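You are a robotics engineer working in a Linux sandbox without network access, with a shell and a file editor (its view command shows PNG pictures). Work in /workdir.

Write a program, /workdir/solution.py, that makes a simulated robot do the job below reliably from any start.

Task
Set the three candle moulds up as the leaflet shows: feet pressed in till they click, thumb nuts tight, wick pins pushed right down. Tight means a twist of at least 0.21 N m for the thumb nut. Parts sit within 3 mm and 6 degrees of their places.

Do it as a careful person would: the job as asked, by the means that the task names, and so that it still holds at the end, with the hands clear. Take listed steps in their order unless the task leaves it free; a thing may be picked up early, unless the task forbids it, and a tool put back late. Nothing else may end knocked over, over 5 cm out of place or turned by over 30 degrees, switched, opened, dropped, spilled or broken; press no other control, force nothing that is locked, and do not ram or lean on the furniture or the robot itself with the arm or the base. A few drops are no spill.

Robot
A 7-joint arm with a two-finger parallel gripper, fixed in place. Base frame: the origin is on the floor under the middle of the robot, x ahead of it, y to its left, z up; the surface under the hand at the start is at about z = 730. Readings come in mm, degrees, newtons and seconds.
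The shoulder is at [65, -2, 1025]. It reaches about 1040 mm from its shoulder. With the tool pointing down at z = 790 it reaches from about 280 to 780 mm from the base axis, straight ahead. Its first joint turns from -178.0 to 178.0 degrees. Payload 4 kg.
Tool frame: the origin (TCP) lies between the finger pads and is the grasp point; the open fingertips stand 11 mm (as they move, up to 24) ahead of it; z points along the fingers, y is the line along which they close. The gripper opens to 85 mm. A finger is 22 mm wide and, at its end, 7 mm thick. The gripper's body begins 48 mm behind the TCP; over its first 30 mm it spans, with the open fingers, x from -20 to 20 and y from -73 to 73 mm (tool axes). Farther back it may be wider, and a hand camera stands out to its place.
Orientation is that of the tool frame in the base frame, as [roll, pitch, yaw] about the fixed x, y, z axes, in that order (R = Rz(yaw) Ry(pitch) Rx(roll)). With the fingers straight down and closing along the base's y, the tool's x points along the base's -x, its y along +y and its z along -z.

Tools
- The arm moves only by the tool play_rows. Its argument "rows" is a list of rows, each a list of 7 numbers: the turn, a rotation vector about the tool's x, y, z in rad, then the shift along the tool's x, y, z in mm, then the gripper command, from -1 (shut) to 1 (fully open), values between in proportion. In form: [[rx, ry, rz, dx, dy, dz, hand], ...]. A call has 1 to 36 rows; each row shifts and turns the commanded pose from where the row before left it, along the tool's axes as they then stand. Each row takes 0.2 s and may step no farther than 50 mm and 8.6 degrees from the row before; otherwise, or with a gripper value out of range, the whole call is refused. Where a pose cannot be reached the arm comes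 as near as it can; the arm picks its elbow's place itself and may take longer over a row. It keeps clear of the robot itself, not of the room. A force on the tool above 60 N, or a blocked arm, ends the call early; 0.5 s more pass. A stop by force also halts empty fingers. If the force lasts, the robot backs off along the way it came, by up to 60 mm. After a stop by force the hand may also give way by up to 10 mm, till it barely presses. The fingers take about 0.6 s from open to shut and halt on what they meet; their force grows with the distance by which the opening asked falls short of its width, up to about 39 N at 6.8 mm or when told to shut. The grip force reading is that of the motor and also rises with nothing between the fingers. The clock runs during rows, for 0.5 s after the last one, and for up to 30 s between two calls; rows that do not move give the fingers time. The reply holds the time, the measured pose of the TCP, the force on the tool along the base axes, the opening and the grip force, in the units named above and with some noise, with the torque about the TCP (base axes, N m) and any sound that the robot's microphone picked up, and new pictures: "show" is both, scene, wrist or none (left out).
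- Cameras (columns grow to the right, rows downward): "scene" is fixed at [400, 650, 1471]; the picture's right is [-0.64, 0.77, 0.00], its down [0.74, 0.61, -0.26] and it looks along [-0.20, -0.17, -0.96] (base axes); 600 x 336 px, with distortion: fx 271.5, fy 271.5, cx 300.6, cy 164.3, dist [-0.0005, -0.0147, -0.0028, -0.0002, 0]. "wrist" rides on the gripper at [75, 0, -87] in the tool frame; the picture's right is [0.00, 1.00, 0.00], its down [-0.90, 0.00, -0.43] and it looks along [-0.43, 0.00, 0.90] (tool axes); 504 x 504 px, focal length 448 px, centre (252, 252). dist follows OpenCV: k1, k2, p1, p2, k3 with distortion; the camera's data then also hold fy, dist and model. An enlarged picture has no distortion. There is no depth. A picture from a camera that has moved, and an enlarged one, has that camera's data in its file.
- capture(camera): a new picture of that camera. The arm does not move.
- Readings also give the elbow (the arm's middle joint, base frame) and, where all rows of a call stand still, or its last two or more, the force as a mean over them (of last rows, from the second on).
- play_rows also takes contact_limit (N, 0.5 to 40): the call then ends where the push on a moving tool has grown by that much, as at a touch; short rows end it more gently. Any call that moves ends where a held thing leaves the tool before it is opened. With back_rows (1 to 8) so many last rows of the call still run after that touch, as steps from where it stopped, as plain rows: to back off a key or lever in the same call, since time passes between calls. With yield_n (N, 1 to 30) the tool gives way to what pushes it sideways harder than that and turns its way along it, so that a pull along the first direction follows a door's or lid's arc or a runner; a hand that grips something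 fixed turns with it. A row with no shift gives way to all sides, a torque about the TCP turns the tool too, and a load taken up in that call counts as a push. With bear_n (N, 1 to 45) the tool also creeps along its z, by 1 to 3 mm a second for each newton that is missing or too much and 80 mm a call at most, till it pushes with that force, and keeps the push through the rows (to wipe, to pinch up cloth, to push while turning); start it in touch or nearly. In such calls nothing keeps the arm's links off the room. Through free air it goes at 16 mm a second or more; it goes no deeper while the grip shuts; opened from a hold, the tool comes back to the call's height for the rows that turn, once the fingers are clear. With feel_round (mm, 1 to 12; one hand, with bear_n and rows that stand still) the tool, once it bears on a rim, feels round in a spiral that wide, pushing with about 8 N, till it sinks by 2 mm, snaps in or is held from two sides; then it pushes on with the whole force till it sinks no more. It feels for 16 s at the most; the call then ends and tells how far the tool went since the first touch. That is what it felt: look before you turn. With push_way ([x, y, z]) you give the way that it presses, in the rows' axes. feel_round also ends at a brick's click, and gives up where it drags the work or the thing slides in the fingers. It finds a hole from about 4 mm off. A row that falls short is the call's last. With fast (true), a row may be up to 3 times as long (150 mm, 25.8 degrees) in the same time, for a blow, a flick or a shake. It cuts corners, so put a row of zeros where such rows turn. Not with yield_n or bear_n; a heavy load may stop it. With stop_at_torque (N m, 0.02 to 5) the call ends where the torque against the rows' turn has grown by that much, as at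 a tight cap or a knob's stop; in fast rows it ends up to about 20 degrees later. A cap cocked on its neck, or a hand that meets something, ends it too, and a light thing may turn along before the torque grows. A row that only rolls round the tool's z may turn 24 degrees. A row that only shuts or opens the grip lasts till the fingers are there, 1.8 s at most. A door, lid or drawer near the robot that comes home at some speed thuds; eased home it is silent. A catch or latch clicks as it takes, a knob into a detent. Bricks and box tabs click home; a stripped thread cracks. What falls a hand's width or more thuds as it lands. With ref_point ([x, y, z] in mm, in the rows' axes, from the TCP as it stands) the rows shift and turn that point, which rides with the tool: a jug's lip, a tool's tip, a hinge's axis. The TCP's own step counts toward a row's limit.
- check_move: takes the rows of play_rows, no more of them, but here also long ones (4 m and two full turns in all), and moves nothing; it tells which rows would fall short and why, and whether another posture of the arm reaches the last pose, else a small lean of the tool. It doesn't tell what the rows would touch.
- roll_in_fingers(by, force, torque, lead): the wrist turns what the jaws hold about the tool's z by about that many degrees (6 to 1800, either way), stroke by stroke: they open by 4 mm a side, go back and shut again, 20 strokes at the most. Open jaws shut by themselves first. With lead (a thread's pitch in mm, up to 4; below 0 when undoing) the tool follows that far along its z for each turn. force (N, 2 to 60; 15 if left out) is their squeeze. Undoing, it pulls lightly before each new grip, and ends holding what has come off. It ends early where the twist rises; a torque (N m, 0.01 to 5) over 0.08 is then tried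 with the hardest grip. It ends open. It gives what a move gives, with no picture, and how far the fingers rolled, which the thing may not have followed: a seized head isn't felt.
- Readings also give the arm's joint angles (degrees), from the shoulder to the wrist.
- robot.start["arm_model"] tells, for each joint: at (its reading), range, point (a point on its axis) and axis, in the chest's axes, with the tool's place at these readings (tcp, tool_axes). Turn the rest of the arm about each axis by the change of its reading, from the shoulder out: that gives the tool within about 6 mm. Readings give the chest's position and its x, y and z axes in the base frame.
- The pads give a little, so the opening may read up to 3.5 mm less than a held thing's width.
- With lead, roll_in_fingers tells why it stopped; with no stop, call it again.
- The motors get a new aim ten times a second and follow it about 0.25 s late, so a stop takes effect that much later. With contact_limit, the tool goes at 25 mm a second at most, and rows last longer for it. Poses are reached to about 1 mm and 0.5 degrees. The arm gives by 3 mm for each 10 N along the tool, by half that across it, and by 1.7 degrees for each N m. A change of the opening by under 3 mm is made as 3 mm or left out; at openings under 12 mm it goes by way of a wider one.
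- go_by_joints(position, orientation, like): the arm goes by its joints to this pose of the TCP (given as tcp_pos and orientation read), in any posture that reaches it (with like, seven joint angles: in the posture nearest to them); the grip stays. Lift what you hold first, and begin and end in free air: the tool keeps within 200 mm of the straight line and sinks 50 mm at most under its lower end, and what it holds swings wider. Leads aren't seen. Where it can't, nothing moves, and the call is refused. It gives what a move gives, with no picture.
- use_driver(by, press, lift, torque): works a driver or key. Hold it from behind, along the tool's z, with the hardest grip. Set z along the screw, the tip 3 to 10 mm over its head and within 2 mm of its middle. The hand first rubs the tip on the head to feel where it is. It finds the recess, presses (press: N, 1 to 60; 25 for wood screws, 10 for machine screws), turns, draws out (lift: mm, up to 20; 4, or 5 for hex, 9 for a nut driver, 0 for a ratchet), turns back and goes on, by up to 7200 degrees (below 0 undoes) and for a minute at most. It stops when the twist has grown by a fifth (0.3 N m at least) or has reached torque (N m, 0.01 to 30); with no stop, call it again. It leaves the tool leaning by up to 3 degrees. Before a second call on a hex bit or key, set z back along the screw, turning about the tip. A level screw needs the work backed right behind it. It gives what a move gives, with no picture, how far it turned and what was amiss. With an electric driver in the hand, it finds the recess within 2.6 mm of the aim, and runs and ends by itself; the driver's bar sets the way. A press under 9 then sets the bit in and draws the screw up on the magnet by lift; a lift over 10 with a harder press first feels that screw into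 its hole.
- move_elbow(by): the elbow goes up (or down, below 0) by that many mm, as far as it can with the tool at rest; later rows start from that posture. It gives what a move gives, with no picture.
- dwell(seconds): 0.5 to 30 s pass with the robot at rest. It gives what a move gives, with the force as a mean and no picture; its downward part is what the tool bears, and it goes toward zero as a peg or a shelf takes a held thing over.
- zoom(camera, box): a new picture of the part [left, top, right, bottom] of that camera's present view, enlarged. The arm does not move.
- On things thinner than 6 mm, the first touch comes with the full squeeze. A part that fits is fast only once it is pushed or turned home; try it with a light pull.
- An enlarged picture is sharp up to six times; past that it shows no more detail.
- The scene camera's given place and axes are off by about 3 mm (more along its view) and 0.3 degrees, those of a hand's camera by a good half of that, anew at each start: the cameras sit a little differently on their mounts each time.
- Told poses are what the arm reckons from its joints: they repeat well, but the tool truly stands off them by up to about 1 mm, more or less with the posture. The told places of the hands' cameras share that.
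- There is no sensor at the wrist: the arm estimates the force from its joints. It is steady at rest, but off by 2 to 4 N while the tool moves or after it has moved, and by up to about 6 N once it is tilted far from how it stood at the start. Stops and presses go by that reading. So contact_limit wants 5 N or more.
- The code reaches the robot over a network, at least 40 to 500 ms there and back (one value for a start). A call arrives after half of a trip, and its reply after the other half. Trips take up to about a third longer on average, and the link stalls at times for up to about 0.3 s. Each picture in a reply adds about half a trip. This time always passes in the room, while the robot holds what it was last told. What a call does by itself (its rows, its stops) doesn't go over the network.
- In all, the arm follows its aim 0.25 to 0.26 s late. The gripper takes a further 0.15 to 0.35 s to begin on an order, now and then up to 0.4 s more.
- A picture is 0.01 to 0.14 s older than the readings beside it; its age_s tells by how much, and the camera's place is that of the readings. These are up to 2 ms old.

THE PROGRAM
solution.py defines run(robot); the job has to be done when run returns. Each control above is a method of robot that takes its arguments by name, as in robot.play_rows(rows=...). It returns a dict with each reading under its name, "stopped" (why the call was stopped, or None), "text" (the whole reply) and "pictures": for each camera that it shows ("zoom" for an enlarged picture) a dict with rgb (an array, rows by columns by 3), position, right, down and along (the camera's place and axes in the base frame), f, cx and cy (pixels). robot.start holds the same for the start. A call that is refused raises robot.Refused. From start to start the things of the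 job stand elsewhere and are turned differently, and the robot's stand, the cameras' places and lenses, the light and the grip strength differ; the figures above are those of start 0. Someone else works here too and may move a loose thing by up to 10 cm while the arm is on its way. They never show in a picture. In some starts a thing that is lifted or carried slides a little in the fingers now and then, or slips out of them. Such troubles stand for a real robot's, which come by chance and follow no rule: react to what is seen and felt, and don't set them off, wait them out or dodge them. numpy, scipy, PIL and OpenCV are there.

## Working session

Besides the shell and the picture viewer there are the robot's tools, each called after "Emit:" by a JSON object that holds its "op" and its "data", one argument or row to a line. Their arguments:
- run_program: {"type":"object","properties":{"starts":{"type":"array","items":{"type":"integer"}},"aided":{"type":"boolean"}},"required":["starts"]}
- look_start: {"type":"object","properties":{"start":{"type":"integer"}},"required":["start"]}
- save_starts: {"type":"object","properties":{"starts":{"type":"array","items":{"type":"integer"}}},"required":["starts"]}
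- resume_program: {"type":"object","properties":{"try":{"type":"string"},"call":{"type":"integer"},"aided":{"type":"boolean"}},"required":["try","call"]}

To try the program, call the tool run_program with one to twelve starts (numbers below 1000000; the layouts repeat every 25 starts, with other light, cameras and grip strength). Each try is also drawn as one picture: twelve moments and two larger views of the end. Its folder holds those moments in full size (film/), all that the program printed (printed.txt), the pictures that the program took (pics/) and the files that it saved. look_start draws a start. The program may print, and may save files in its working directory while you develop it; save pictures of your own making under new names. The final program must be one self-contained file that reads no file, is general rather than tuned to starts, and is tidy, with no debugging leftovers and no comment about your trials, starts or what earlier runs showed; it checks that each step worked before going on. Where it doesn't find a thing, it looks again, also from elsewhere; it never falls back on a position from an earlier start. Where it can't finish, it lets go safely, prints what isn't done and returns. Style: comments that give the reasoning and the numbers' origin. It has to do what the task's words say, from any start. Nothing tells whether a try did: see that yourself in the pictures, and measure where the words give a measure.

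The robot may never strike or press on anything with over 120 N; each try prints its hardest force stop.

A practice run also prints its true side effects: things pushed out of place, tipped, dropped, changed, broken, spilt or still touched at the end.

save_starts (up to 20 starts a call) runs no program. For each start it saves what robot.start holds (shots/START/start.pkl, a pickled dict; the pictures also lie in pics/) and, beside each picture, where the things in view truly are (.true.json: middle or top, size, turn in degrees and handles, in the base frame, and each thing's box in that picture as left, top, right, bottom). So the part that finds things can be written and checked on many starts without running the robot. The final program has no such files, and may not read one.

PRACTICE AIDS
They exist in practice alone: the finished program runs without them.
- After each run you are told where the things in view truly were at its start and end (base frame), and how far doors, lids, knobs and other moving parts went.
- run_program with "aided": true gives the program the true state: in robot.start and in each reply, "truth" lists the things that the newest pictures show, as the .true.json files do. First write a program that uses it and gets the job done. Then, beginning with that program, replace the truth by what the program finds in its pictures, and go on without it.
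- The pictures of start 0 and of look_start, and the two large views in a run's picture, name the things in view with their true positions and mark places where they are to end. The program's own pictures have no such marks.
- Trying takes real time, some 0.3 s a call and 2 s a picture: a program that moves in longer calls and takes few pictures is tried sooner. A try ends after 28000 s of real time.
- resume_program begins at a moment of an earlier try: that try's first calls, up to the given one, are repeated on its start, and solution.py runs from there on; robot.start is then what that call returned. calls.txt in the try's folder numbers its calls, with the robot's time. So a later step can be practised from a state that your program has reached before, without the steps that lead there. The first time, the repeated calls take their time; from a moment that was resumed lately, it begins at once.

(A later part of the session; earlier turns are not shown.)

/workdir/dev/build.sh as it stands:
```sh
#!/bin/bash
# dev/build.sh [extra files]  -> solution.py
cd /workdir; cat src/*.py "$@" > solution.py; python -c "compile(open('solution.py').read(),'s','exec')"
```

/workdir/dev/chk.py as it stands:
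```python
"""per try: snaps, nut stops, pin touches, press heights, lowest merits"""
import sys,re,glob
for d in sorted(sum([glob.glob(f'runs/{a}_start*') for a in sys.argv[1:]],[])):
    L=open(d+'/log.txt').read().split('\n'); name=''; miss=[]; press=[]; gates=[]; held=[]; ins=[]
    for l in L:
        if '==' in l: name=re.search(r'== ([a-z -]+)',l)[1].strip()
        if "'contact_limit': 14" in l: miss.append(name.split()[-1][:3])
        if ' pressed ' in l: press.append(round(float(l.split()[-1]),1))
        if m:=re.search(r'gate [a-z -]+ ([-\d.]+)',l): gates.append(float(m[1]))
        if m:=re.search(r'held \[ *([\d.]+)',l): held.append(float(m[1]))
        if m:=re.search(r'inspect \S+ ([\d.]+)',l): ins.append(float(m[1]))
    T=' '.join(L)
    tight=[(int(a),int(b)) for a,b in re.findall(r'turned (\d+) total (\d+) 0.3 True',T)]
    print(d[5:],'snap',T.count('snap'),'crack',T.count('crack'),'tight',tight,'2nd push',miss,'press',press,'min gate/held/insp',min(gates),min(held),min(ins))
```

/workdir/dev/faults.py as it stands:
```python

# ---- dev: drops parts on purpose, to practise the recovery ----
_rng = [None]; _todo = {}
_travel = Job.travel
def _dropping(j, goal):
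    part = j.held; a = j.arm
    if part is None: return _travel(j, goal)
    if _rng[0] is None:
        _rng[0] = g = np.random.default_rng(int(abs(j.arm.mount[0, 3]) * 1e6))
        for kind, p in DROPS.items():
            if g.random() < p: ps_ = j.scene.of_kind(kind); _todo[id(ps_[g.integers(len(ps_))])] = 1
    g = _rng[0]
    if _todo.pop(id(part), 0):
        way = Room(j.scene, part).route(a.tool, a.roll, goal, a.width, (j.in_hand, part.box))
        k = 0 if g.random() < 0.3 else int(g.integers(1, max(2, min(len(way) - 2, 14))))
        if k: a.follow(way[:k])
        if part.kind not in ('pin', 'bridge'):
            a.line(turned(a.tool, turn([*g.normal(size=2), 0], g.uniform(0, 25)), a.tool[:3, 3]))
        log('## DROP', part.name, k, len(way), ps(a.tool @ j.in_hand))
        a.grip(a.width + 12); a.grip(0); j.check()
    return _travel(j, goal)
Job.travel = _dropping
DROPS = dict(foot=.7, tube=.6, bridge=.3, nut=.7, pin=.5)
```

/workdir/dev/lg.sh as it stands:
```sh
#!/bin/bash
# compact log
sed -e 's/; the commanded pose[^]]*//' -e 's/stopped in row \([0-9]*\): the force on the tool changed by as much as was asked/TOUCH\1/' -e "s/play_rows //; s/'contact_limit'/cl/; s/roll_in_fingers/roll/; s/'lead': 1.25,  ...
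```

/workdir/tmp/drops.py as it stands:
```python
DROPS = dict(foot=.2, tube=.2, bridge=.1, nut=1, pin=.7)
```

View /workdir/runs/065_start276/film.png

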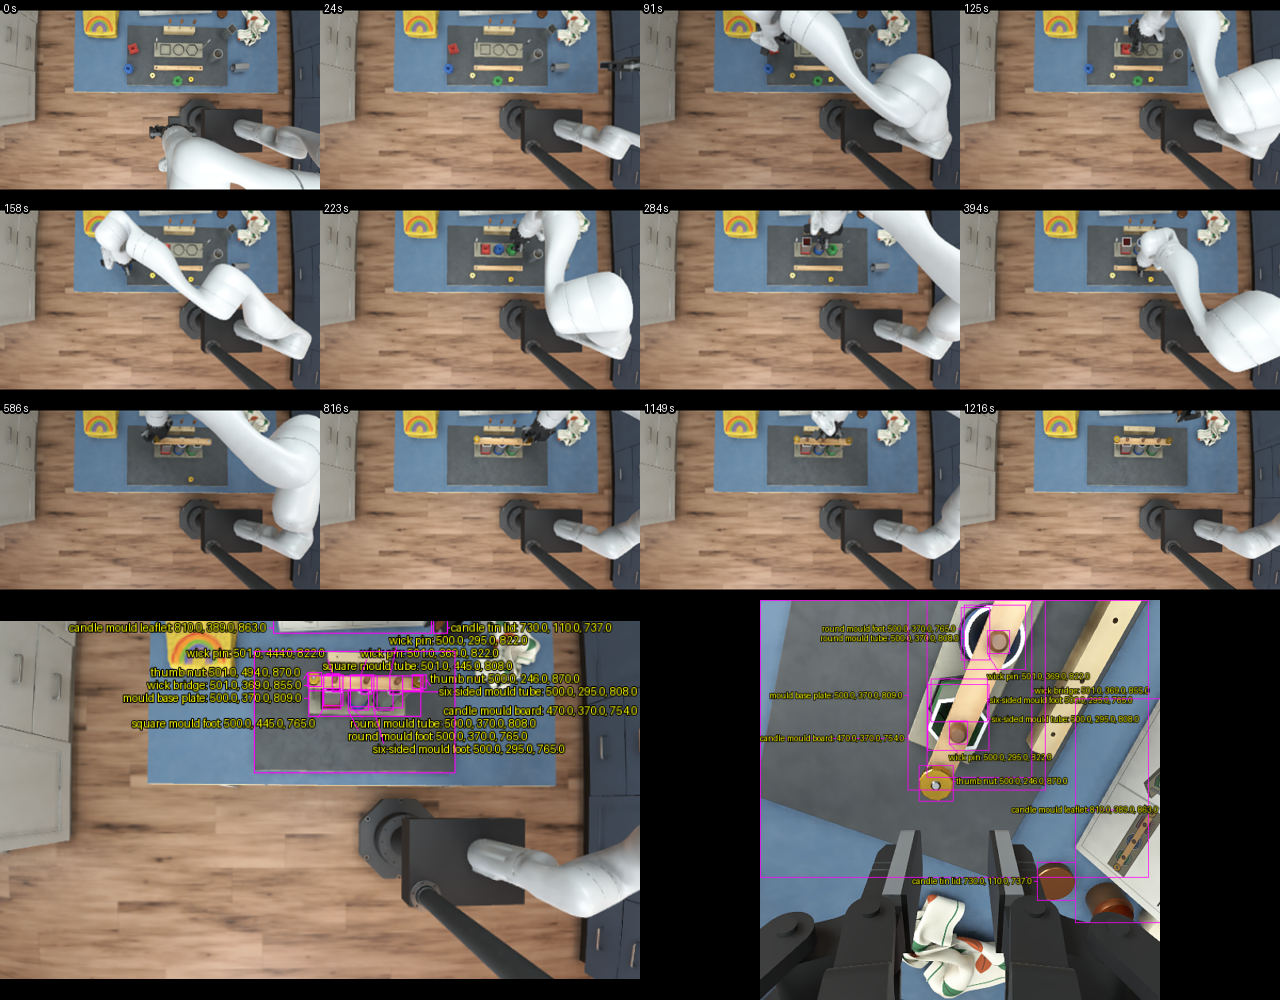

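Emit:
{"op": "run_program", "data": {
  "starts": [287,288,289,290,291,292,293,294,295,296,297,298]
}}

```text
start 287: the program ran to its end; ended at 1258 s after 558 calls; force stops 0; side effects: none; picture: runs/066_start287/film.png
truly, at the start (base frame, mm): square mould tube middle [533.0, 154.0, 779.0], turned 37.0 degrees; wick pin middle [554.0, 480.0, 799.0], turned -90.0 degrees; round mould tube middle [289.0, 434.0, 779.0], turned -176.0 degrees; wick pin middle [554.0, 421.0, 799.0], turned -90.0 degrees; six-sided mould tube middle [326.0, 231.0, 779.0], turned 129.0 degrees; wick pin middle [554.0, 359.0, 799.0], turned -90.0 degrees; wick bridge middle [352.0, 438.0, 746.0], turned 85.0 degrees; square mould foot middle [451.0, 667.0, 753.0], turned -13.0 degrees; round mould foot middle [560.0, 650.0, 753.0], turned -15.0 degrees; six-sided mould foot middle [273.0, 641.0, 753.0], turned -62.0 degrees; thumb nut middle [296.0, 520.0, 747.0], turned 151.0 degrees; thumb nut middle [252.0, 332.0, 747.0], turned 75.0 degrees; candle mould board middle [420.0, 420.0, 754.0], turned -90.0 degrees; mould base plate middle [450.0, 420.0, 809.0], turned -90.0 degrees
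truly, at the end (base frame, mm): square mould tube middle [450.0, 495.0, 808.0], turned 90.0 degrees; wick pin middle [449.0, 495.0, 822.0], turned -68.0 degrees; round mould tube middle [450.0, 420.0, 808.0], turned -93.0 degrees; wick pin middle [449.0, 420.0, 822.0], turned -67.0 degrees; six-sided mould tube middle [450.0, 345.0, 808.0], turned -150.0 degrees; wick pin middle [450.0, 345.0, 822.0], turned -90.0 degrees; wick bridge middle [450.0, 420.0, 855.0], turned 90.0 degrees; square mould foot middle [450.0, 495.0, 765.0], turned 1.0 degrees; round mould foot middle [450.0, 420.0, 765.0], turned 168.0 degrees; six-sided mould foot middle [450.0, 345.0, 765.0], turned -151.0 degrees; thumb nut middle [450.0, 544.0, 870.0], turned 10.0 degrees; thumb nut middle [450.0, 296.0, 870.0], turned 147.0 degrees; mould base plate middle [450.0, 420.0, 809.0], turned -90.0 degrees; candle mould board middle [420.0, 420.0, 754.0], turned -90.0 degrees; candle mould leaflet middle [758.0, 436.0, 863.0], turned -81.0 degrees; candle tin lid middle [680.0, 160.0, 737.0], turned -90.0 degrees
The moulds are set up.

start 288: the program ran to its end; ended at 1453 s after 600 calls; force stops 0; side effects: none; picture: runs/066_start288/film.png
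truly, at the start (base frame, mm): square mould tube middle [367.0, 218.0, 779.0], turned 148.0 degrees; wick pin middle [604.0, 480.0, 799.0], turned -90.0 degrees; round mould tube middle [378.0, 134.0, 779.0], turned 45.0 degrees; wick pin middle [604.0, 421.0, 799.0], turned -90.0 degrees; six-sided mould tube middle [510.0, 228.0, 779.0], turned -70.0 degrees; wick pin middle [604.0, 359.0, 799.0], turned -90.0 degrees; wick bridge middle [398.0, 420.0, 746.0], turned -90.0 degrees; square mould foot middle [337.0, 551.0, 753.0], turned 3.0 degrees; round mould foot middle [497.0, 700.0, 753.0], turned -137.0 degrees; six-sided mould foot middle [411.0, 722.0, 750.0], turned -105.0 degrees; thumb nut middle [335.0, 490.0, 747.0], turned -90.0 degrees; thumb nut middle [305.0, 319.0, 747.0], turned 25.0 degrees
truly, at the end (base frame, mm): square mould tube middle [501.0, 495.0, 808.0], turned -180.0 degrees; wick pin middle [502.0, 494.0, 822.0], turned -45.0 degrees; round mould tube middle [500.0, 419.0, 808.0], turned 135.0 degrees; wick pin middle [501.0, 419.0, 822.0], turned 121.0 degrees; six-sided mould tube middle [501.0, 345.0, 808.0], turned 90.0 degrees; wick pin middle [501.0, 345.0, 822.0], turned 53.0 degrees; wick bridge middle [501.0, 419.0, 855.0], turned -90.0 degrees; square mould foot middle [501.0, 495.0, 765.0], turned 0.0 degrees; round mould foot middle [501.0, 420.0, 765.0], turned 7.0 degrees; six-sided mould foot middle [500.0, 345.0, 765.0], turned 90.0 degrees; thumb nut middle [501.0, 544.0, 870.0], turned -159.0 degrees; thumb nut middle [500.0, 296.0, 870.0], turned 50.0 degrees; mould base plate middle [501.0, 420.0, 809.0], turned -90.0 degrees; candle mould board middle [470.0, 420.0, 754.0], turned -90.0 degrees; candle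 mould leaflet middle [779.0, 453.0, 863.0], turned -94.0 degrees; candle tin lid middle [730.0, 160.0, 737.0], turned -90.0 degrees
Trouble: the round foot slipped out.
Trouble: the thumb nut slipped out.
The moulds are set up.

start 289: the program ran to its end; ended at 1268 s after 551 calls; force stops 0; side effects: none; picture: runs/066_start289/film.png
truly, at the start (base frame, mm): square mould tube middle [585.0, 133.0, 779.0], turned -151.0 degrees; wick pin middle [554.0, 430.0, 799.0], turned -90.0 degrees; round mould tube middle [494.0, 113.0, 779.0], turned -116.0 degrees; wick pin middle [554.0, 371.0, 799.0], turned -90.0 degrees; six-sided mould tube middle [351.0, 62.0, 776.0], turned 81.0 degrees; wick pin middle [554.0, 309.0, 799.0], turned -90.0 degrees; wick bridge middle [348.0, 370.0, 746.0], turned -90.0 degrees; square mould foot middle [420.0, 595.0, 753.0], turned -90.0 degrees; round mould foot middle [499.0, 629.0, 753.0], turned 76.0 degrees; six-sided mould foot middle [331.0, 563.0, 753.0], turned 127.0 degrees; thumb nut middle [266.0, 477.0, 747.0], turned 18.0 degrees; thumb nut middle [241.0, 307.0, 741.0], turned -116.0 degrees; mould base plate middle [450.0, 370.0, 809.0], turned -90.0 degrees; candle mould board middle [420.0, 370.0, 754.0], turned -90.0 degrees
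truly, at the end (base frame, mm): square mould tube middle [451.0, 445.0, 808.0], turned -90.0 degrees; wick pin middle [451.0, 445.0, 822.0], turned -86.0 degrees; round mould tube middle [451.0, 369.0, 808.0], turned -27.0 degrees; wick pin middle [450.0, 370.0, 822.0], turned 71.0 degrees; six-sided mould tube middle [451.0, 295.0, 808.0], turned 90.0 degrees; wick pin middle [451.0, 295.0, 822.0], turned -86.0 degrees; wick bridge middle [451.0, 370.0, 855.0], turned -90.0 degrees; square mould foot middle [450.0, 445.0, 765.0], turned 1.0 degrees; round mould foot middle [450.0, 370.0, 765.0], turned 143.0 degrees; six-sided mould foot middle [450.0, 295.0, 765.0], turned 89.0 degrees; thumb nut middle [450.0, 494.0, 870.0], turned 52.0 degrees; thumb nut middle [450.0, 246.0, 870.0], turned 3.0 degrees; mould base plate middle [450.0, 370.0, 809.0], turned -90.0 degrees; candle mould board middle [420.0, 370.0, 754.0], turned -90.0 degrees; candle mould leaflet middle [762.0, 449.0, 863.0], turned -85.0 degrees; candle tin lid middle [680.0, 110.0, 737.0], turned -90.0 degrees
The moulds are set up.

start 290: the program ran to its end; ended at 1155 s after 548 calls; force stops 0; side effects: none; picture: runs/066_start290/film.png
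truly, at the start (base frame, mm): square mould tube middle [372.0, 194.0, 779.0], turned 81.0 degrees; wick pin middle [654.0, 380.0, 799.0], turned -90.0 degrees; round mould tube middle [446.0, 83.0, 779.0], turned -30.0 degrees; wick pin middle [654.0, 321.0, 799.0], turned -90.0 degrees; six-sided mould tube middle [557.0, 99.0, 779.0], turned -75.0 degrees; wick pin middle [654.0, 259.0, 799.0], turned -90.0 degrees; wick bridge middle [448.0, 320.0, 746.0], turned -90.0 degrees; square mould foot middle [491.0, 512.0, 753.0], turned 147.0 degrees; round mould foot middle [630.0, 545.0, 753.0], turned -90.0 degrees; six-sided mould foot middle [441.0, 599.0, 753.0], turned 121.0 degrees; thumb nut middle [384.0, 463.0, 747.0], turned -64.0 degrees; thumb nut middle [355.0, 269.0, 747.0], turned -146.0 degrees; candle mould board middle [520.0, 320.0, 754.0], turned -90.0 degrees; mould base plate middle [550.0, 320.0, 809.0], turned -90.0 degrees
truly, at the end (base frame, mm): square mould tube middle [551.0, 395.0, 808.0], turned 90.0 degrees; wick pin middle [552.0, 319.0, 822.0], turned 159.0 degrees; round mould tube middle [551.0, 320.0, 808.0], turned 62.0 degrees; wick pin middle [551.0, 395.0, 822.0], turned -71.0 degrees; six-sided mould tube middle [551.0, 245.0, 808.0], turned -30.0 degrees; wick pin middle [550.0, 245.0, 822.0], turned 67.0 degrees; wick bridge middle [551.0, 319.0, 855.0], turned -90.0 degrees; square mould foot middle [551.0, 395.0, 765.0], turned 91.0 degrees; round mould foot middle [550.0, 320.0, 765.0], turned -47.0 degrees; six-sided mould foot middle [550.0, 245.0, 765.0], turned -90.0 degrees; thumb nut middle [551.0, 444.0, 870.0], turned -37.0 degrees; thumb nut middle [550.0, 196.0, 870.0], turned -135.0 degrees; mould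 base plate middle [550.0, 320.0, 809.0], turned -90.0 degrees; candle mould board middle [520.0, 320.0, 754.0], turned -90.0 degrees; candle mould leaflet middle [814.0, 369.0, 863.0], turned -89.0 degrees; candle tin lid middle [780.0, 60.0, 737.0], turned -90.0 degrees
The moulds are set up.

start 291: the program ran to its end; ended at 1163 s after 561 calls; force stops 0; side effects: none; picture: runs/066_start291/film.png
truly, at the start (base frame, mm): square mould tube middle [703.0, -34.0, 777.0], turned -42.0 degrees; wick pin middle [654.0, 280.0, 799.0], turned -90.0 degrees; round mould tube middle [444.0, -61.0, 779.0], turned 44.0 degrees; wick pin middle [654.0, 221.0, 799.0], turned -90.0 degrees; six-sided mould tube middle [481.0, 25.0, 779.0], turned -17.0 degrees; wick pin middle [654.0, 159.0, 799.0], turned -90.0 degrees; wick bridge middle [448.0, 220.0, 746.0], turned -90.0 degrees; square mould foot middle [503.0, 448.0, 753.0], turned -110.0 degrees; round mould foot middle [665.0, 457.0, 753.0], turned 64.0 degrees; six-sided mould foot middle [374.0, 485.0, 753.0], turned 32.0 degrees; thumb nut middle [389.0, 360.0, 747.0], turned 94.0 degrees; thumb nut middle [342.0, 135.0, 742.0], turned -43.0 degrees; mould base plate middle [550.0, 220.0, 809.0], turned -90.0 degrees; candle mould board middle [520.0, 220.0, 754.0], turned -90.0 degrees
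truly, at the end (base frame, mm): square mould tube middle [551.0, 295.0, 808.0], turned 90.0 degrees; wick pin middle [550.0, 295.0, 822.0], turned -97.0 degrees; round mould tube middle [550.0, 220.0, 808.0], turned 87.0 degrees; wick pin middle [551.0, 220.0, 822.0], turned -68.0 degrees; six-sided mould tube middle [550.0, 144.0, 808.0], turned -30.0 degrees; wick pin middle [550.0, 145.0, 822.0], turned -3.0 degrees; wick bridge middle [551.0, 220.0, 855.0], turned -90.0 degrees; square mould foot middle [550.0, 295.0, 765.0], turned -90.0 degrees; round mould foot middle [550.0, 220.0, 765.0], turned 118.0 degrees; six-sided mould foot middle [550.0, 145.0, 765.0], turned 90.0 degrees; thumb nut middle [551.0, 344.0, 870.0], turned 170.0 degrees; thumb nut middle [550.0, 96.0, 870.0], turned -34.0 degrees; mould base plate middle [550.0, 220.0, 809.0], turned -90.0 degrees; candle mould board middle [520.0, 220.0, 754.0], turned -90.0 degrees; candle mould leaflet middle [855.0, 236.0, 863.0], turned -96.0 degrees; candle tin lid middle [780.0, -40.0, 737.0], turned -90.0 degrees
The moulds are set up.

start 292: the program ran to its end; ended at 1312 s after 551 calls; force stops 0; side effects: none; picture: runs/066_start292/film.png
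truly, at the start (base frame, mm): square mould tube middle [696.0, -108.0, 779.0], turned -81.0 degrees; wick pin middle [704.0, 130.0, 799.0], turned -90.0 degrees; round mould tube middle [472.0, -129.0, 779.0], turned -57.0 degrees; wick pin middle [704.0, 71.0, 799.0], turned -90.0 degrees; six-sided mould tube middle [778.0, -184.0, 763.0], turned 101.0 degrees; wick pin middle [704.0, 9.0, 799.0], turned -90.0 degrees; wick bridge middle [498.0, 70.0, 746.0], turned -90.0 degrees; square mould foot middle [551.0, 251.0, 753.0], turned 171.0 degrees; round mould foot middle [415.0, 262.0, 753.0], turned 35.0 degrees; six-sided mould foot middle [457.0, 346.0, 753.0], turned 82.0 degrees; thumb nut middle [422.0, 144.0, 747.0], turned -74.0 degrees; thumb nut middle [421.0, -2.0, 747.0], turned 28.0 degrees; mould base plate middle [600.0, 70.0, 809.0], turned -90.0 degrees; candle mould board middle [570.0, 70.0, 754.0], turned -90.0 degrees; leaf cloth middle [734.0, -362.0, 751.0], its own corners [[635.0, -350.0, 740.0], [723.0, -329.0, 731.0], [889.0, -299.0, 740.0], [734.0, -472.0, 732.0]], 28% lying open; candle tin lid middle [830.0, -190.0, 737.0], turned -90.0 degrees
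truly, at the end (base frame, mm): square mould tube middle [600.0, 145.0, 808.0], turned 0.0 degrees; wick pin middle [600.0, 145.0, 822.0], turned -89.0 degrees; round mould tube middle [600.0, 71.0, 808.0], turned -145.0 degrees; wick pin middle [600.0, 71.0, 822.0], turned -51.0 degrees; six-sided mould tube middle [600.0, -5.0, 808.0], turned -90.0 degrees; wick pin middle [601.0, -5.0, 822.0], turned -73.0 degrees; wick bridge middle [601.0, 70.0, 855.0], turned 90.0 degrees; square mould foot middle [600.0, 145.0, 765.0], turned 180.0 degrees; round mould foot middle [600.0, 70.0, 765.0], turned 72.0 degrees; six-sided mould foot middle [600.0, -5.0, 765.0], turned -31.0 degrees; thumb nut middle [601.0, 194.0, 870.0], turned -78.0 degrees; thumb nut middle [600.0, -54.0, 870.0], turned -87.0 degrees; mould base plate middle [600.0, 70.0, 809.0], turned -90.0 degrees; candle mould board middle [570.0, 70.0, 754.0], turned -90.0 degrees; candle mould leaflet middle [891.0, 96.0, 863.0], turned -93.0 degrees; candle tin lid middle [830.0, -190.0, 737.0], turned -90.0 degrees
The moulds are set up.

start 293: the program ran to its end; ended at 1219 s after 583 calls; force stops 0; side effects: none; picture: runs/066_start293/film.png
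truly, at the start (base frame, mm): square mould tube middle [608.0, 229.0, 779.0], turned 3.0 degrees; wick pin middle [604.0, 480.0, 799.0], turned -90.0 degrees; round mould tube middle [391.0, 297.0, 779.0], turned -172.0 degrees; wick pin middle [604.0, 421.0, 799.0], turned -90.0 degrees; six-sided mould tube middle [330.0, 111.0, 775.0], turned -147.0 degrees; wick pin middle [604.0, 359.0, 799.0], turned -90.0 degrees; wick bridge middle [290.0, 346.0, 742.0], turned -90.0 degrees; square mould foot middle [345.0, 722.0, 751.0], turned -33.0 degrees; round mould foot middle [329.0, 546.0, 753.0], turned 89.0 degrees; six-sided mould foot middle [400.0, 436.0, 753.0], turned -83.0 degrees; thumb nut middle [394.0, 508.0, 747.0], turned 140.0 degrees; thumb nut middle [335.0, 350.0, 747.0], turned -90.0 degrees; candle mould board middle [470.0, 420.0, 754.0], turned -90.0 degrees; mould base plate middle [500.0, 420.0, 809.0], turned -90.0 degrees
truly, at the end (base frame, mm): square mould tube middle [501.0, 495.0, 808.0], turned 90.0 degrees; wick pin middle [500.0, 420.0, 822.0], turned 0.0 degrees; round mould tube middle [501.0, 419.0, 808.0], turned -128.0 degrees; wick pin middle [500.0, 494.0, 822.0], turned -90.0 degrees; six-sided mould tube middle [500.0, 345.0, 808.0], turned -150.0 degrees; wick pin middle [501.0, 344.0, 822.0], turned -90.0 degrees; wick bridge middle [500.0, 419.0, 855.0], turned -90.0 degrees; square mould foot middle [501.0, 495.0, 765.0], turned 90.0 degrees; round mould foot middle [501.0, 420.0, 765.0], turned 88.0 degrees; six-sided mould foot middle [500.0, 345.0, 765.0], turned -89.0 degrees; thumb nut middle [501.0, 544.0, 870.0], turned 142.0 degrees; thumb nut middle [500.0, 296.0, 870.0], turned -97.0 degrees; mould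 base plate middle [501.0, 420.0, 809.0], turned -90.0 degrees; candle mould board middle [470.0, 420.0, 754.0], turned -90.0 degrees; candle mould leaflet middle [767.0, 467.0, 863.0], turned -86.0 degrees; candle tin lid middle [730.0, 160.0, 737.0], turned -90.0 degrees
Trouble: the thumb nut slipped out.
The moulds are set up.

start 294: the program ran to its end; ended at 1237 s after 604 calls; force stops 0; side effects: none; picture: runs/066_start294/film.png
truly, at the start (base frame, mm): square mould tube middle [587.0, 103.0, 779.0], turned 106.0 degrees; wick pin middle [554.0, 430.0, 799.0], turned -90.0 degrees; round mould tube middle [276.0, 227.0, 779.0], turned 80.0 degrees; wick pin middle [554.0, 371.0, 799.0], turned -90.0 degrees; six-sided mould tube middle [346.0, 176.0, 779.0], turned 92.0 degrees; wick pin middle [554.0, 309.0, 799.0], turned -90.0 degrees; wick bridge middle [348.0, 370.0, 746.0], turned -90.0 degrees; square mould foot middle [448.0, 638.0, 753.0], turned 162.0 degrees; round mould foot middle [399.0, 565.0, 753.0], turned -170.0 degrees; six-sided mould foot middle [338.0, 651.0, 753.0], turned -2.0 degrees; thumb nut middle [285.0, 574.0, 747.0], turned 52.0 degrees; thumb nut middle [306.0, 325.0, 747.0], turned 168.0 degrees; mould base plate middle [450.0, 370.0, 809.0], turned -90.0 degrees; candle mould board middle [420.0, 370.0, 754.0], turned -90.0 degrees
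truly, at the end (base frame, mm): square mould tube middle [450.0, 445.0, 808.0], turned -180.0 degrees; wick pin middle [450.0, 370.0, 822.0], turned -89.0 degrees; round mould tube middle [451.0, 370.0, 808.0], turned 129.0 degrees; wick pin middle [451.0, 445.0, 822.0], turned -90.0 degrees; six-sided mould tube middle [450.0, 294.0, 808.0], turned 90.0 degrees; wick pin middle [450.0, 295.0, 822.0], turned 86.0 degrees; wick bridge middle [450.0, 369.0, 855.0], turned -90.0 degrees; square mould foot middle [450.0, 445.0, 765.0], turned -90.0 degrees; round mould foot middle [450.0, 370.0, 765.0], turned -150.0 degrees; six-sided mould foot middle [450.0, 295.0, 765.0], turned -90.0 degrees; thumb nut middle [450.0, 494.0, 870.0], turned 56.0 degrees; thumb nut middle [450.0, 246.0, 870.0], turned 126.0 degrees; mould base plate middle [450.0, 370.0, 809.0], turned -90.0 degrees; candle mould board middle [420.0, 370.0, 754.0], turned -90.0 degrees; candle mould leaflet middle [706.0, 435.0, 863.0], turned -91.0 degrees; candle tin lid middle [680.0, 110.0, 737.0], turned -90.0 degrees
Trouble: the thumb nut slipped out.
The moulds are set up.

start 295: the program ran to its end; ended at 1283 s after 601 calls; force stops 0; side effects: none; picture: runs/066_start295/film.png
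truly, at the start (base frame, mm): square mould tube middle [534.0, 328.0, 779.0], turned -69.0 degrees; wick pin middle [270.0, 604.0, 799.0], turned 0.0 degrees; round mould tube middle [687.0, 340.0, 754.0], turned 89.0 degrees; wick pin middle [329.0, 604.0, 799.0], turned 0.0 degrees; six-sided mould tube middle [652.0, 664.0, 754.0], turned 131.0 degrees; wick pin middle [391.0, 604.0, 799.0], turned 0.0 degrees; wick bridge middle [330.0, 398.0, 746.0], turned 0.0 degrees; square mould foot middle [122.0, 510.0, 753.0], turned 156.0 degrees; round mould foot middle [198.0, 326.0, 753.0], turned -99.0 degrees; six-sided mould foot middle [106.0, 587.0, 753.0], turned -180.0 degrees; thumb nut middle [286.0, 331.0, 747.0], turned -64.0 degrees; thumb nut middle [476.0, 309.0, 747.0], turned -93.0 degrees
truly, at the end (base frame, mm): square mould tube middle [256.0, 500.0, 808.0], turned -90.0 degrees; wick pin middle [405.0, 501.0, 822.0], turned 45.0 degrees; round mould tube middle [330.0, 500.0, 808.0], turned -20.0 degrees; wick pin middle [331.0, 500.0, 822.0], turned 42.0 degrees; six-sided mould tube middle [406.0, 500.0, 808.0], turned -120.0 degrees; wick pin middle [256.0, 501.0, 822.0], turned 136.0 degrees; wick bridge middle [331.0, 501.0, 855.0], turned 0.0 degrees; square mould foot middle [255.0, 500.0, 765.0], turned -180.0 degrees; round mould foot middle [330.0, 500.0, 765.0], turned -142.0 degrees; six-sided mould foot middle [405.0, 500.0, 765.0], turned 120.0 degrees; thumb nut middle [454.0, 500.0, 870.0], turned -130.0 degrees; thumb nut middle [206.0, 500.0, 870.0], turned -131.0 degrees; mould base plate middle [330.0, 500.0, 809.0], turned 0.0 degrees; candle mould board middle [330.0, 470.0, 754.0], turned 0.0 degrees; candle mould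 leaflet middle [277.0, 813.0, 863.0], turned 9.0 degrees; candle tin lid middle [590.0, 730.0, 737.0], turned 0.0 degrees
The moulds are set up.

start 296: the program ran to its end; ended at 1258 s after 595 calls; force stops 0; side effects: none; picture: runs/066_start296/film.png
truly, at the start (base frame, mm): square mould tube middle [485.0, 154.0, 779.0], turned 172.0 degrees; wick pin middle [604.0, 430.0, 799.0], turned -90.0 degrees; round mould tube middle [341.0, 358.0, 779.0], turned -109.0 degrees; wick pin middle [604.0, 371.0, 799.0], turned -90.0 degrees; six-sided mould tube middle [405.0, 24.0, 753.0], turned 177.0 degrees; wick pin middle [604.0, 309.0, 799.0], turned -90.0 degrees; wick bridge middle [398.0, 370.0, 746.0], turned -90.0 degrees; square mould foot middle [492.0, 669.0, 751.0], turned -57.0 degrees; round mould foot middle [622.0, 577.0, 753.0], turned -8.0 degrees; six-sided mould foot middle [318.0, 545.0, 753.0], turned -134.0 degrees; thumb nut middle [332.0, 422.0, 747.0], turned 33.0 degrees; thumb nut middle [319.0, 288.0, 747.0], turned -96.0 degrees; mould base plate middle [500.0, 370.0, 809.0], turned -90.0 degrees; candle mould board middle [470.0, 370.0, 754.0], turned -90.0 degrees; candle tin lid middle [730.0, 110.0, 737.0], turned -90.0 degrees; leaf cloth middle [634.0, -62.0, 751.0], its own corners [[535.0, -50.0, 740.0], [623.0, -29.0, 731.0], [789.0, 1.0, 740.0], [634.0, -172.0, 732.0]], 28% lying open
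truly, at the end (base frame, mm): square mould tube middle [501.0, 445.0, 808.0], turned 180.0 degrees; wick pin middle [499.0, 295.0, 822.0], turned -137.0 degrees; round mould tube middle [500.0, 370.0, 808.0], turned -13.0 degrees; wick pin middle [499.0, 445.0, 822.0], turned -78.0 degrees; six-sided mould tube middle [500.0, 295.0, 808.0], turned -150.0 degrees; wick pin middle [500.0, 371.0, 822.0], turned 67.0 degrees; wick bridge middle [500.0, 370.0, 855.0], turned -90.0 degrees; square mould foot middle [500.0, 445.0, 765.0], turned 0.0 degrees; round mould foot middle [500.0, 370.0, 765.0], turned -21.0 degrees; six-sided mould foot middle [500.0, 295.0, 765.0], turned -30.0 degrees; thumb nut middle [500.0, 246.0, 870.0], turned 57.0 degrees; thumb nut middle [500.0, 494.0, 870.0], turned -68.0 degrees; mould base plate middle [500.0, 370.0, 809.0], turned -90.0 degrees; candle mould board middle [470.0, 370.0, 754.0], turned -90.0 degrees; candle mould leaflet middle [800.0, 429.0, 863.0], turned -93.0 degrees; candle tin lid middle [730.0, 110.0, 737.0], turned -90.0 degrees
The moulds are set up.

start 297: the program ran to its end; ended at 1180 s after 583 calls; force stops 0; side effects: none; picture: runs/066_start297/film.png
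truly, at the start (base frame, mm): square mould tube middle [634.0, -187.0, 779.0], turned -144.0 degrees; wick pin middle [704.0, 130.0, 799.0], turned -90.0 degrees; round mould tube middle [612.0, -117.0, 779.0], turned -81.0 degrees; wick pin middle [704.0, 71.0, 799.0], turned -90.0 degrees; six-sided mould tube middle [394.0, -231.0, 774.0], turned -164.0 degrees; wick pin middle [704.0, 9.0, 799.0], turned -90.0 degrees; wick bridge middle [507.0, 24.0, 746.0], turned -80.0 degrees; square mould foot middle [410.0, 67.0, 753.0], turned -138.0 degrees; round mould foot middle [591.0, 368.0, 751.0], turned -88.0 degrees; six-sided mould foot middle [392.0, 334.0, 751.0], turned -42.0 degrees; thumb nut middle [390.0, 220.0, 741.0], turned 177.0 degrees; thumb nut middle [437.0, -35.0, 747.0], turned -45.0 degrees; mould base plate middle [600.0, 70.0, 809.0], turned -90.0 degrees; candle mould board middle [570.0, 70.0, 754.0], turned -90.0 degrees
truly, at the end (base frame, mm): square mould tube middle [600.0, 144.0, 808.0], turned 0.0 degrees; wick pin middle [600.0, -6.0, 822.0], turned -91.0 degrees; round mould tube middle [600.0, 69.0, 808.0], turned -130.0 degrees; wick pin middle [600.0, 70.0, 822.0], turned -45.0 degrees; six-sided mould tube middle [600.0, -6.0, 808.0], turned -90.0 degrees; wick pin middle [600.0, 144.0, 822.0], turned -69.0 degrees; wick bridge middle [600.0, 70.0, 855.0], turned 90.0 degrees; square mould foot middle [600.0, 144.0, 765.0], turned -90.0 degrees; round mould foot middle [600.0, 69.0, 765.0], turned -61.0 degrees; six-sided mould foot middle [600.0, -6.0, 765.0], turned 30.0 degrees; thumb nut middle [600.0, -55.0, 870.0], turned 58.0 degrees; thumb nut middle [600.0, 193.0, 870.0], turned -10.0 degrees; mould base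 plate middle [600.0, 69.0, 809.0], turned -90.0 degrees; candle mould board middle [570.0, 70.0, 754.0], turned -90.0 degrees; candle mould leaflet middle [895.0, 135.0, 863.0], turned -83.0 degrees; candle tin lid middle [830.0, -190.0, 737.0], turned -90.0 degrees
The moulds are set up.

start 298: the program ran to its end; ended at 1468 s after 583 calls; force stops 0; side effects: none; picture: runs/066_start298/film.png
truly, at the start (base frame, mm): square mould tube middle [447.0, 229.0, 779.0], turned 108.0 degrees; wick pin middle [554.0, 480.0, 799.0], turned -90.0 degrees; round mould tube middle [276.0, 223.0, 779.0], turned 74.0 degrees; wick pin middle [554.0, 421.0, 799.0], turned -90.0 degrees; six-sided mould tube middle [367.0, 203.0, 779.0], turned -142.0 degrees; wick pin middle [554.0, 359.0, 799.0], turned -90.0 degrees; wick bridge middle [348.0, 420.0, 746.0], turned -90.0 degrees; square mould foot middle [546.0, 666.0, 753.0], turned 25.0 degrees; round mould foot middle [300.0, 706.0, 753.0], turned -14.0 degrees; six-sided mould foot middle [313.0, 610.0, 753.0], turned 66.0 degrees; thumb nut middle [239.0, 550.0, 741.0], turned -151.0 degrees; thumb nut middle [259.0, 348.0, 747.0], turned -3.0 degrees; leaf cloth middle [584.0, -12.0, 751.0], its own corners [[485.0, 0.0, 740.0], [573.0, 21.0, 731.0], [739.0, 51.0, 740.0], [584.0, -122.0, 732.0]], 28% lying open; candle tin lid middle [680.0, 160.0, 737.0], turned -90.0 degrees; gift candle tin middle [770.0, 160.0, 752.0], turned -90.0 degrees
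truly, at the end (base frame, mm): square mould tube middle [451.0, 495.0, 808.0], turned 90.0 degrees; wick pin middle [450.0, 495.0, 822.0], turned -98.0 degrees; round mould tube middle [450.0, 420.0, 808.0], turned 165.0 degrees; wick pin middle [450.0, 420.0, 822.0], turned 45.0 degrees; six-sided mould tube middle [450.0, 345.0, 808.0], turned -150.0 degrees; wick pin middle [450.0, 344.0, 822.0], turned 44.0 degrees; wick bridge middle [450.0, 420.0, 855.0], turned -90.0 degrees; square mould foot middle [450.0, 495.0, 765.0], turned 90.0 degrees; round mould foot middle [450.0, 420.0, 765.0], turned 8.0 degrees; six-sided mould foot middle [450.0, 345.0, 765.0], turned -150.0 degrees; thumb nut middle [450.0, 296.0, 870.0], turned -160.0 degrees; thumb nut middle [451.0, 544.0, 870.0], turned 52.0 degrees; mould base plate middle [450.0, 420.0, 809.0], turned -90.0 degrees; candle mould board middle [420.0, 420.0, 754.0], turned -90.0 degrees; candle mould leaflet middle [771.0, 454.0, 863.0], turned -86.0 degrees; candle tin lid middle [680.0, 160.0, 737.0], turned -90.0 degrees
The moulds are set up.
```

```bash
cd /workdir; python dev/chk.py 066 | cut -c1-230; grep -E "TROUBLE" runs/066*/log.txt | cut -c1-190; for s in 288 293 294; do dev/lg.sh 066_start$s 170 | grep -B7 -A5 "nut slipped"; done
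```

```text
066_start287 snap 3 crack 0 tight [(8, 2173), (7, 2209), (8, 2174), (7, 2211)] 2nd push [] press [0.4, -0.4, -0.1, -0.5, -0.7, -0.8] min gate/held/insp 0.56 0.61 0.66
066_start288 snap 3 crack 0 tight [(7, 2193), (8, 2193), (7, 2194), (8, 2215)] 2nd push [] press [-0.8, -0.2, -0.0, -1.4, -1.7, -1.1] min gate/held/insp 0.62 0.6 0.74
066_start289 snap 3 crack 0 tight [(7, 2193), (8, 2193), (7, 2195), (8, 2204)] 2nd push [] press [0.1, -0.0, 0.5, -0.4, -0.3, -0.6] min gate/held/insp 0.59 0.64 0.69
066_start290 snap 3 crack 0 tight [(7, 2194), (8, 2223), (7, 2195), (8, 2224)] 2nd push [] press [-0.1, -0.6, 0.3, -0.1, -0.1, -0.6] min gate/held/insp 0.66 0.64 0.74
066_start291 snap 3 crack 0 tight [(7, 2193), (8, 2209), (7, 2195), (8, 2210)] 2nd push [] press [0.0, 0.0, -0.1, 0.6, -0.8, -1.0] min gate/held/insp 0.68 0.63 0.7
066_start292 snap 3 crack 0 tight [(8, 2169), (7, 2232), (8, 2186), (7, 2234)] 2nd push [] press [-0.6, -1.5, -0.7, -0.5, -0.9, -1.2] min gate/held/insp 0.73 0.54 0.77
066_start293 snap 3 crack 0 tight [(7, 2193), (8, 2194), (7, 2194), (8, 2195)] 2nd push [] press [0.4, 0.4, 0.7, -0.2, -0.4, -0.7] min gate/held/insp 0.64 0.63 0.73
066_start294 snap 3 crack 0 tight [(7, 2193), (8, 2284), (7, 2194), (8, 2285)] 2nd push [] press [-0.9, -0.5, 0.2, -0.2, -0.8, -1.2] min gate/held/insp 0.25 0.63 0.72
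066_start295 snap 3 crack 0 tight [(7, 2193), (8, 2194), (7, 2195), (8, 2226), (7, 2196), (8, 2227)] 2nd push [] press [-0.1, 0.5, 0.4, -0.9, -0.9, 0.1] min gate/held/insp 0.69 0.59 0.77
066_start296 snap 3 crack 0 tight [(7, 2193), (8, 2209), (7, 2194), (8, 2210)] 2nd push ['bri'] press [-0.7, -0.3, -0.5, -0.6, -0.7, -0.9] min gate/held/insp 0.65 0.65 0.75
066_start297 snap 3 crack 0 tight [(8, 2169), (7, 2223), (8, 2171), (7, 2225), (8, 2172), (7, 2226)] 2nd push [] press [-0.3, -0.1, 0.2, -1.3, -1.3, -0.7] min gate/held/insp 0.65 0.65 0.69
066_start298 snap 3 crack 0 tight [(7, 2194), (8, 2208), (7, 2195), (8, 2209)] 2nd push [] press [0.0, -0.4, 0.9, -0.1, -0.9, -0.5] min gate/held/insp 0.5 0.83 0.76
runs/066_start288/log.txt:  88    195 !! TROUBLE Trouble('the round foot slipped out') check:1540 < travel:1553 < hover:1801 < put_in:1867 < install:1951 < finish:2090 < attend_to:2074
runs/066_start288/log.txt: 278    523 !! TROUBLE Trouble('the thumb nut slipped out') check:1540 < take:1790 < install:1945 < finish:2090 < attend_to:2074
runs/066_start293/log.txt: 317    629 !! TROUBLE Trouble('the thumb nut slipped out') check:1540 < take:1790 < install:1945 < finish:2090 < attend_to:2074
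runs/066_start294/log.txt: 252    379 !! TROUBLE Trouble('the thumb nut slipped out') check:1540 < take:1790 < install:1945 < finish:2090 < attend_to:2074
 265 499 glide miss [-0.3 -0.62 2.25] 0.32
 266 504 * {cl: 6} [500.6, 420.4, 875.2] F [-1.2, 1.8, 2.3] w 24.0 [TOUCH20]
 269 507 inspect 1.49 0.93 [-0. 0.1 1.5] y179.8 t0.5 v38
 269 507 == thumb nut [335.2 490.8 739. ] y0.4 t0.0 real 398s
 269 507 grasp (0.0, 7.5, 0.0, 0.0, 0.0) direct lean 7
 272 514 gate thumb nut 0.62 moved [ 0.3 0.1 -0. ] tilt 0.0 v39
 278 523 * {} [338.7, 488.9, 804.3] F [-0.4, 1.1, -0.6] w 0.0 [stopped in row 5: the held thing left the tool]
 278 523 !! TROUBLE Trouble(the thumb nut slipped out) check:1540 < take:1790 < install:1945 < finish:2090 < attend_to:2074
 285 536 find thumb nut 2 [(0.73, [337, 492, 747], 0)] 0s [v40, v41]
 285 536 grasp (0.0, 7.5, 0.0, 0.0, 0.0) direct lean 7
 288 543 gate thumb nut 0.66 moved [0.3 0.3 0. ] tilt 0.0 v42
 294 553 took 28.8
 296 557 held [ 0.87 146. ] slid [ 0.1 0.4 -0.2] 0.4 [v43]
 303 610 * roll {by: 602.4, torque: 0.08, lead: 1.25} [500.9, 544.0, 893.7] F [1.1, -0.3, 0.8] w 44.4 [fingers rolled: 602.0, strokes: 5]
 305 611 turned 7 total 2102 0.08 False
 308 616 inspect 0.43 0.81 [-0.5 0.2 0.4] y-150.9 t0.3 v43
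 308 616 == thumb nut [335.1 351.1 739. ] y0.4 t0.0 real 514s
 308 616 grasp (0.0, 0.0, 0.0, 0.0, 0.0) direct lean 0
 311 622 gate thumb nut 0.69 moved [ 0.3 -0.3 0. ] tilt 0.0 v44
 317 629 * {} [335.2, 350.5, 815.9] F [0.4, 0.1, -1.8] w 0.0 [stopped in row 6: the held thing left the tool]
 317 629 !! TROUBLE Trouble(the thumb nut slipped out) check:1540 < take:1790 < install:1945 < finish:2090 < attend_to:2074
 324 639 find thumb nut 2 [(0.75, [335, 347, 747], 0)] 0s [v45, v46]
 324 639 grasp (0.0, 0.0, 0.0, 0.0, 0.0) direct lean 0
 327 645 gate thumb nut 0.76 moved [-0. 0.1 0. ] tilt 0.0 v47
 333 652 took 28.8
 335 656 held [ 0.95 144. ] slid [-0.2 -0.2 -0.9] 1.2 [v48]
 239 358 glide miss [0.13 0.45 1.64] 0.22
 240 362 * {cl: 6} [449.8, 369.9, 874.7] F [1.0, -0.7, 2.4] w 23.9 [TOUCH19]
 243 365 inspect 1.35 0.94 [-0.1 -0. 1.3] y179.9 t0.6 v36
 243 365 == thumb nut [283.5 573.2 739. ] y24.4 t0.0 real 329s
 243 365 grasp (0.0, 0.0, 0.0, 0.0, 0.0) direct lean 0
 246 371 gate thumb nut 0.73 moved [0.2 0.2 0. ] tilt 0.0 v37
 252 379 * {} [284.6, 574.7, 814.1] F [0.6, 0.4, -0.1] w 0.0 [stopped in row 6: the held thing left the tool]
 252 379 !! TROUBLE Trouble(the thumb nut slipped out) check:1540 < take:1790 < install:1945 < finish:2090 < attend_to:2074
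 259 388 find thumb nut 2 [(0.73, [285, 571, 747], 0)] 0s [v38, v39]
 259 388 grasp (0.0, 0.0, 0.0, 0.0, 0.0) direct lean 0
 262 394 gate thumb nut 0.69 moved [ 0.3 -0.1 0. ] tilt 0.0 v40
 268 401 took 29.1
 270 405 held [ 0.94 144. ] slid [-0.3 0.2 -0.7] 0.7 [v41]
```

```bash
cd /workdir; echo "DROPS = dict(foot=.9, tube=.8, bridge=.5, nut=.9, pin=0)" > tmp/drops.py && dev/build.sh dev/hooks.py dev/faults.py tmp/drops.py
```

```text
(no output)
```

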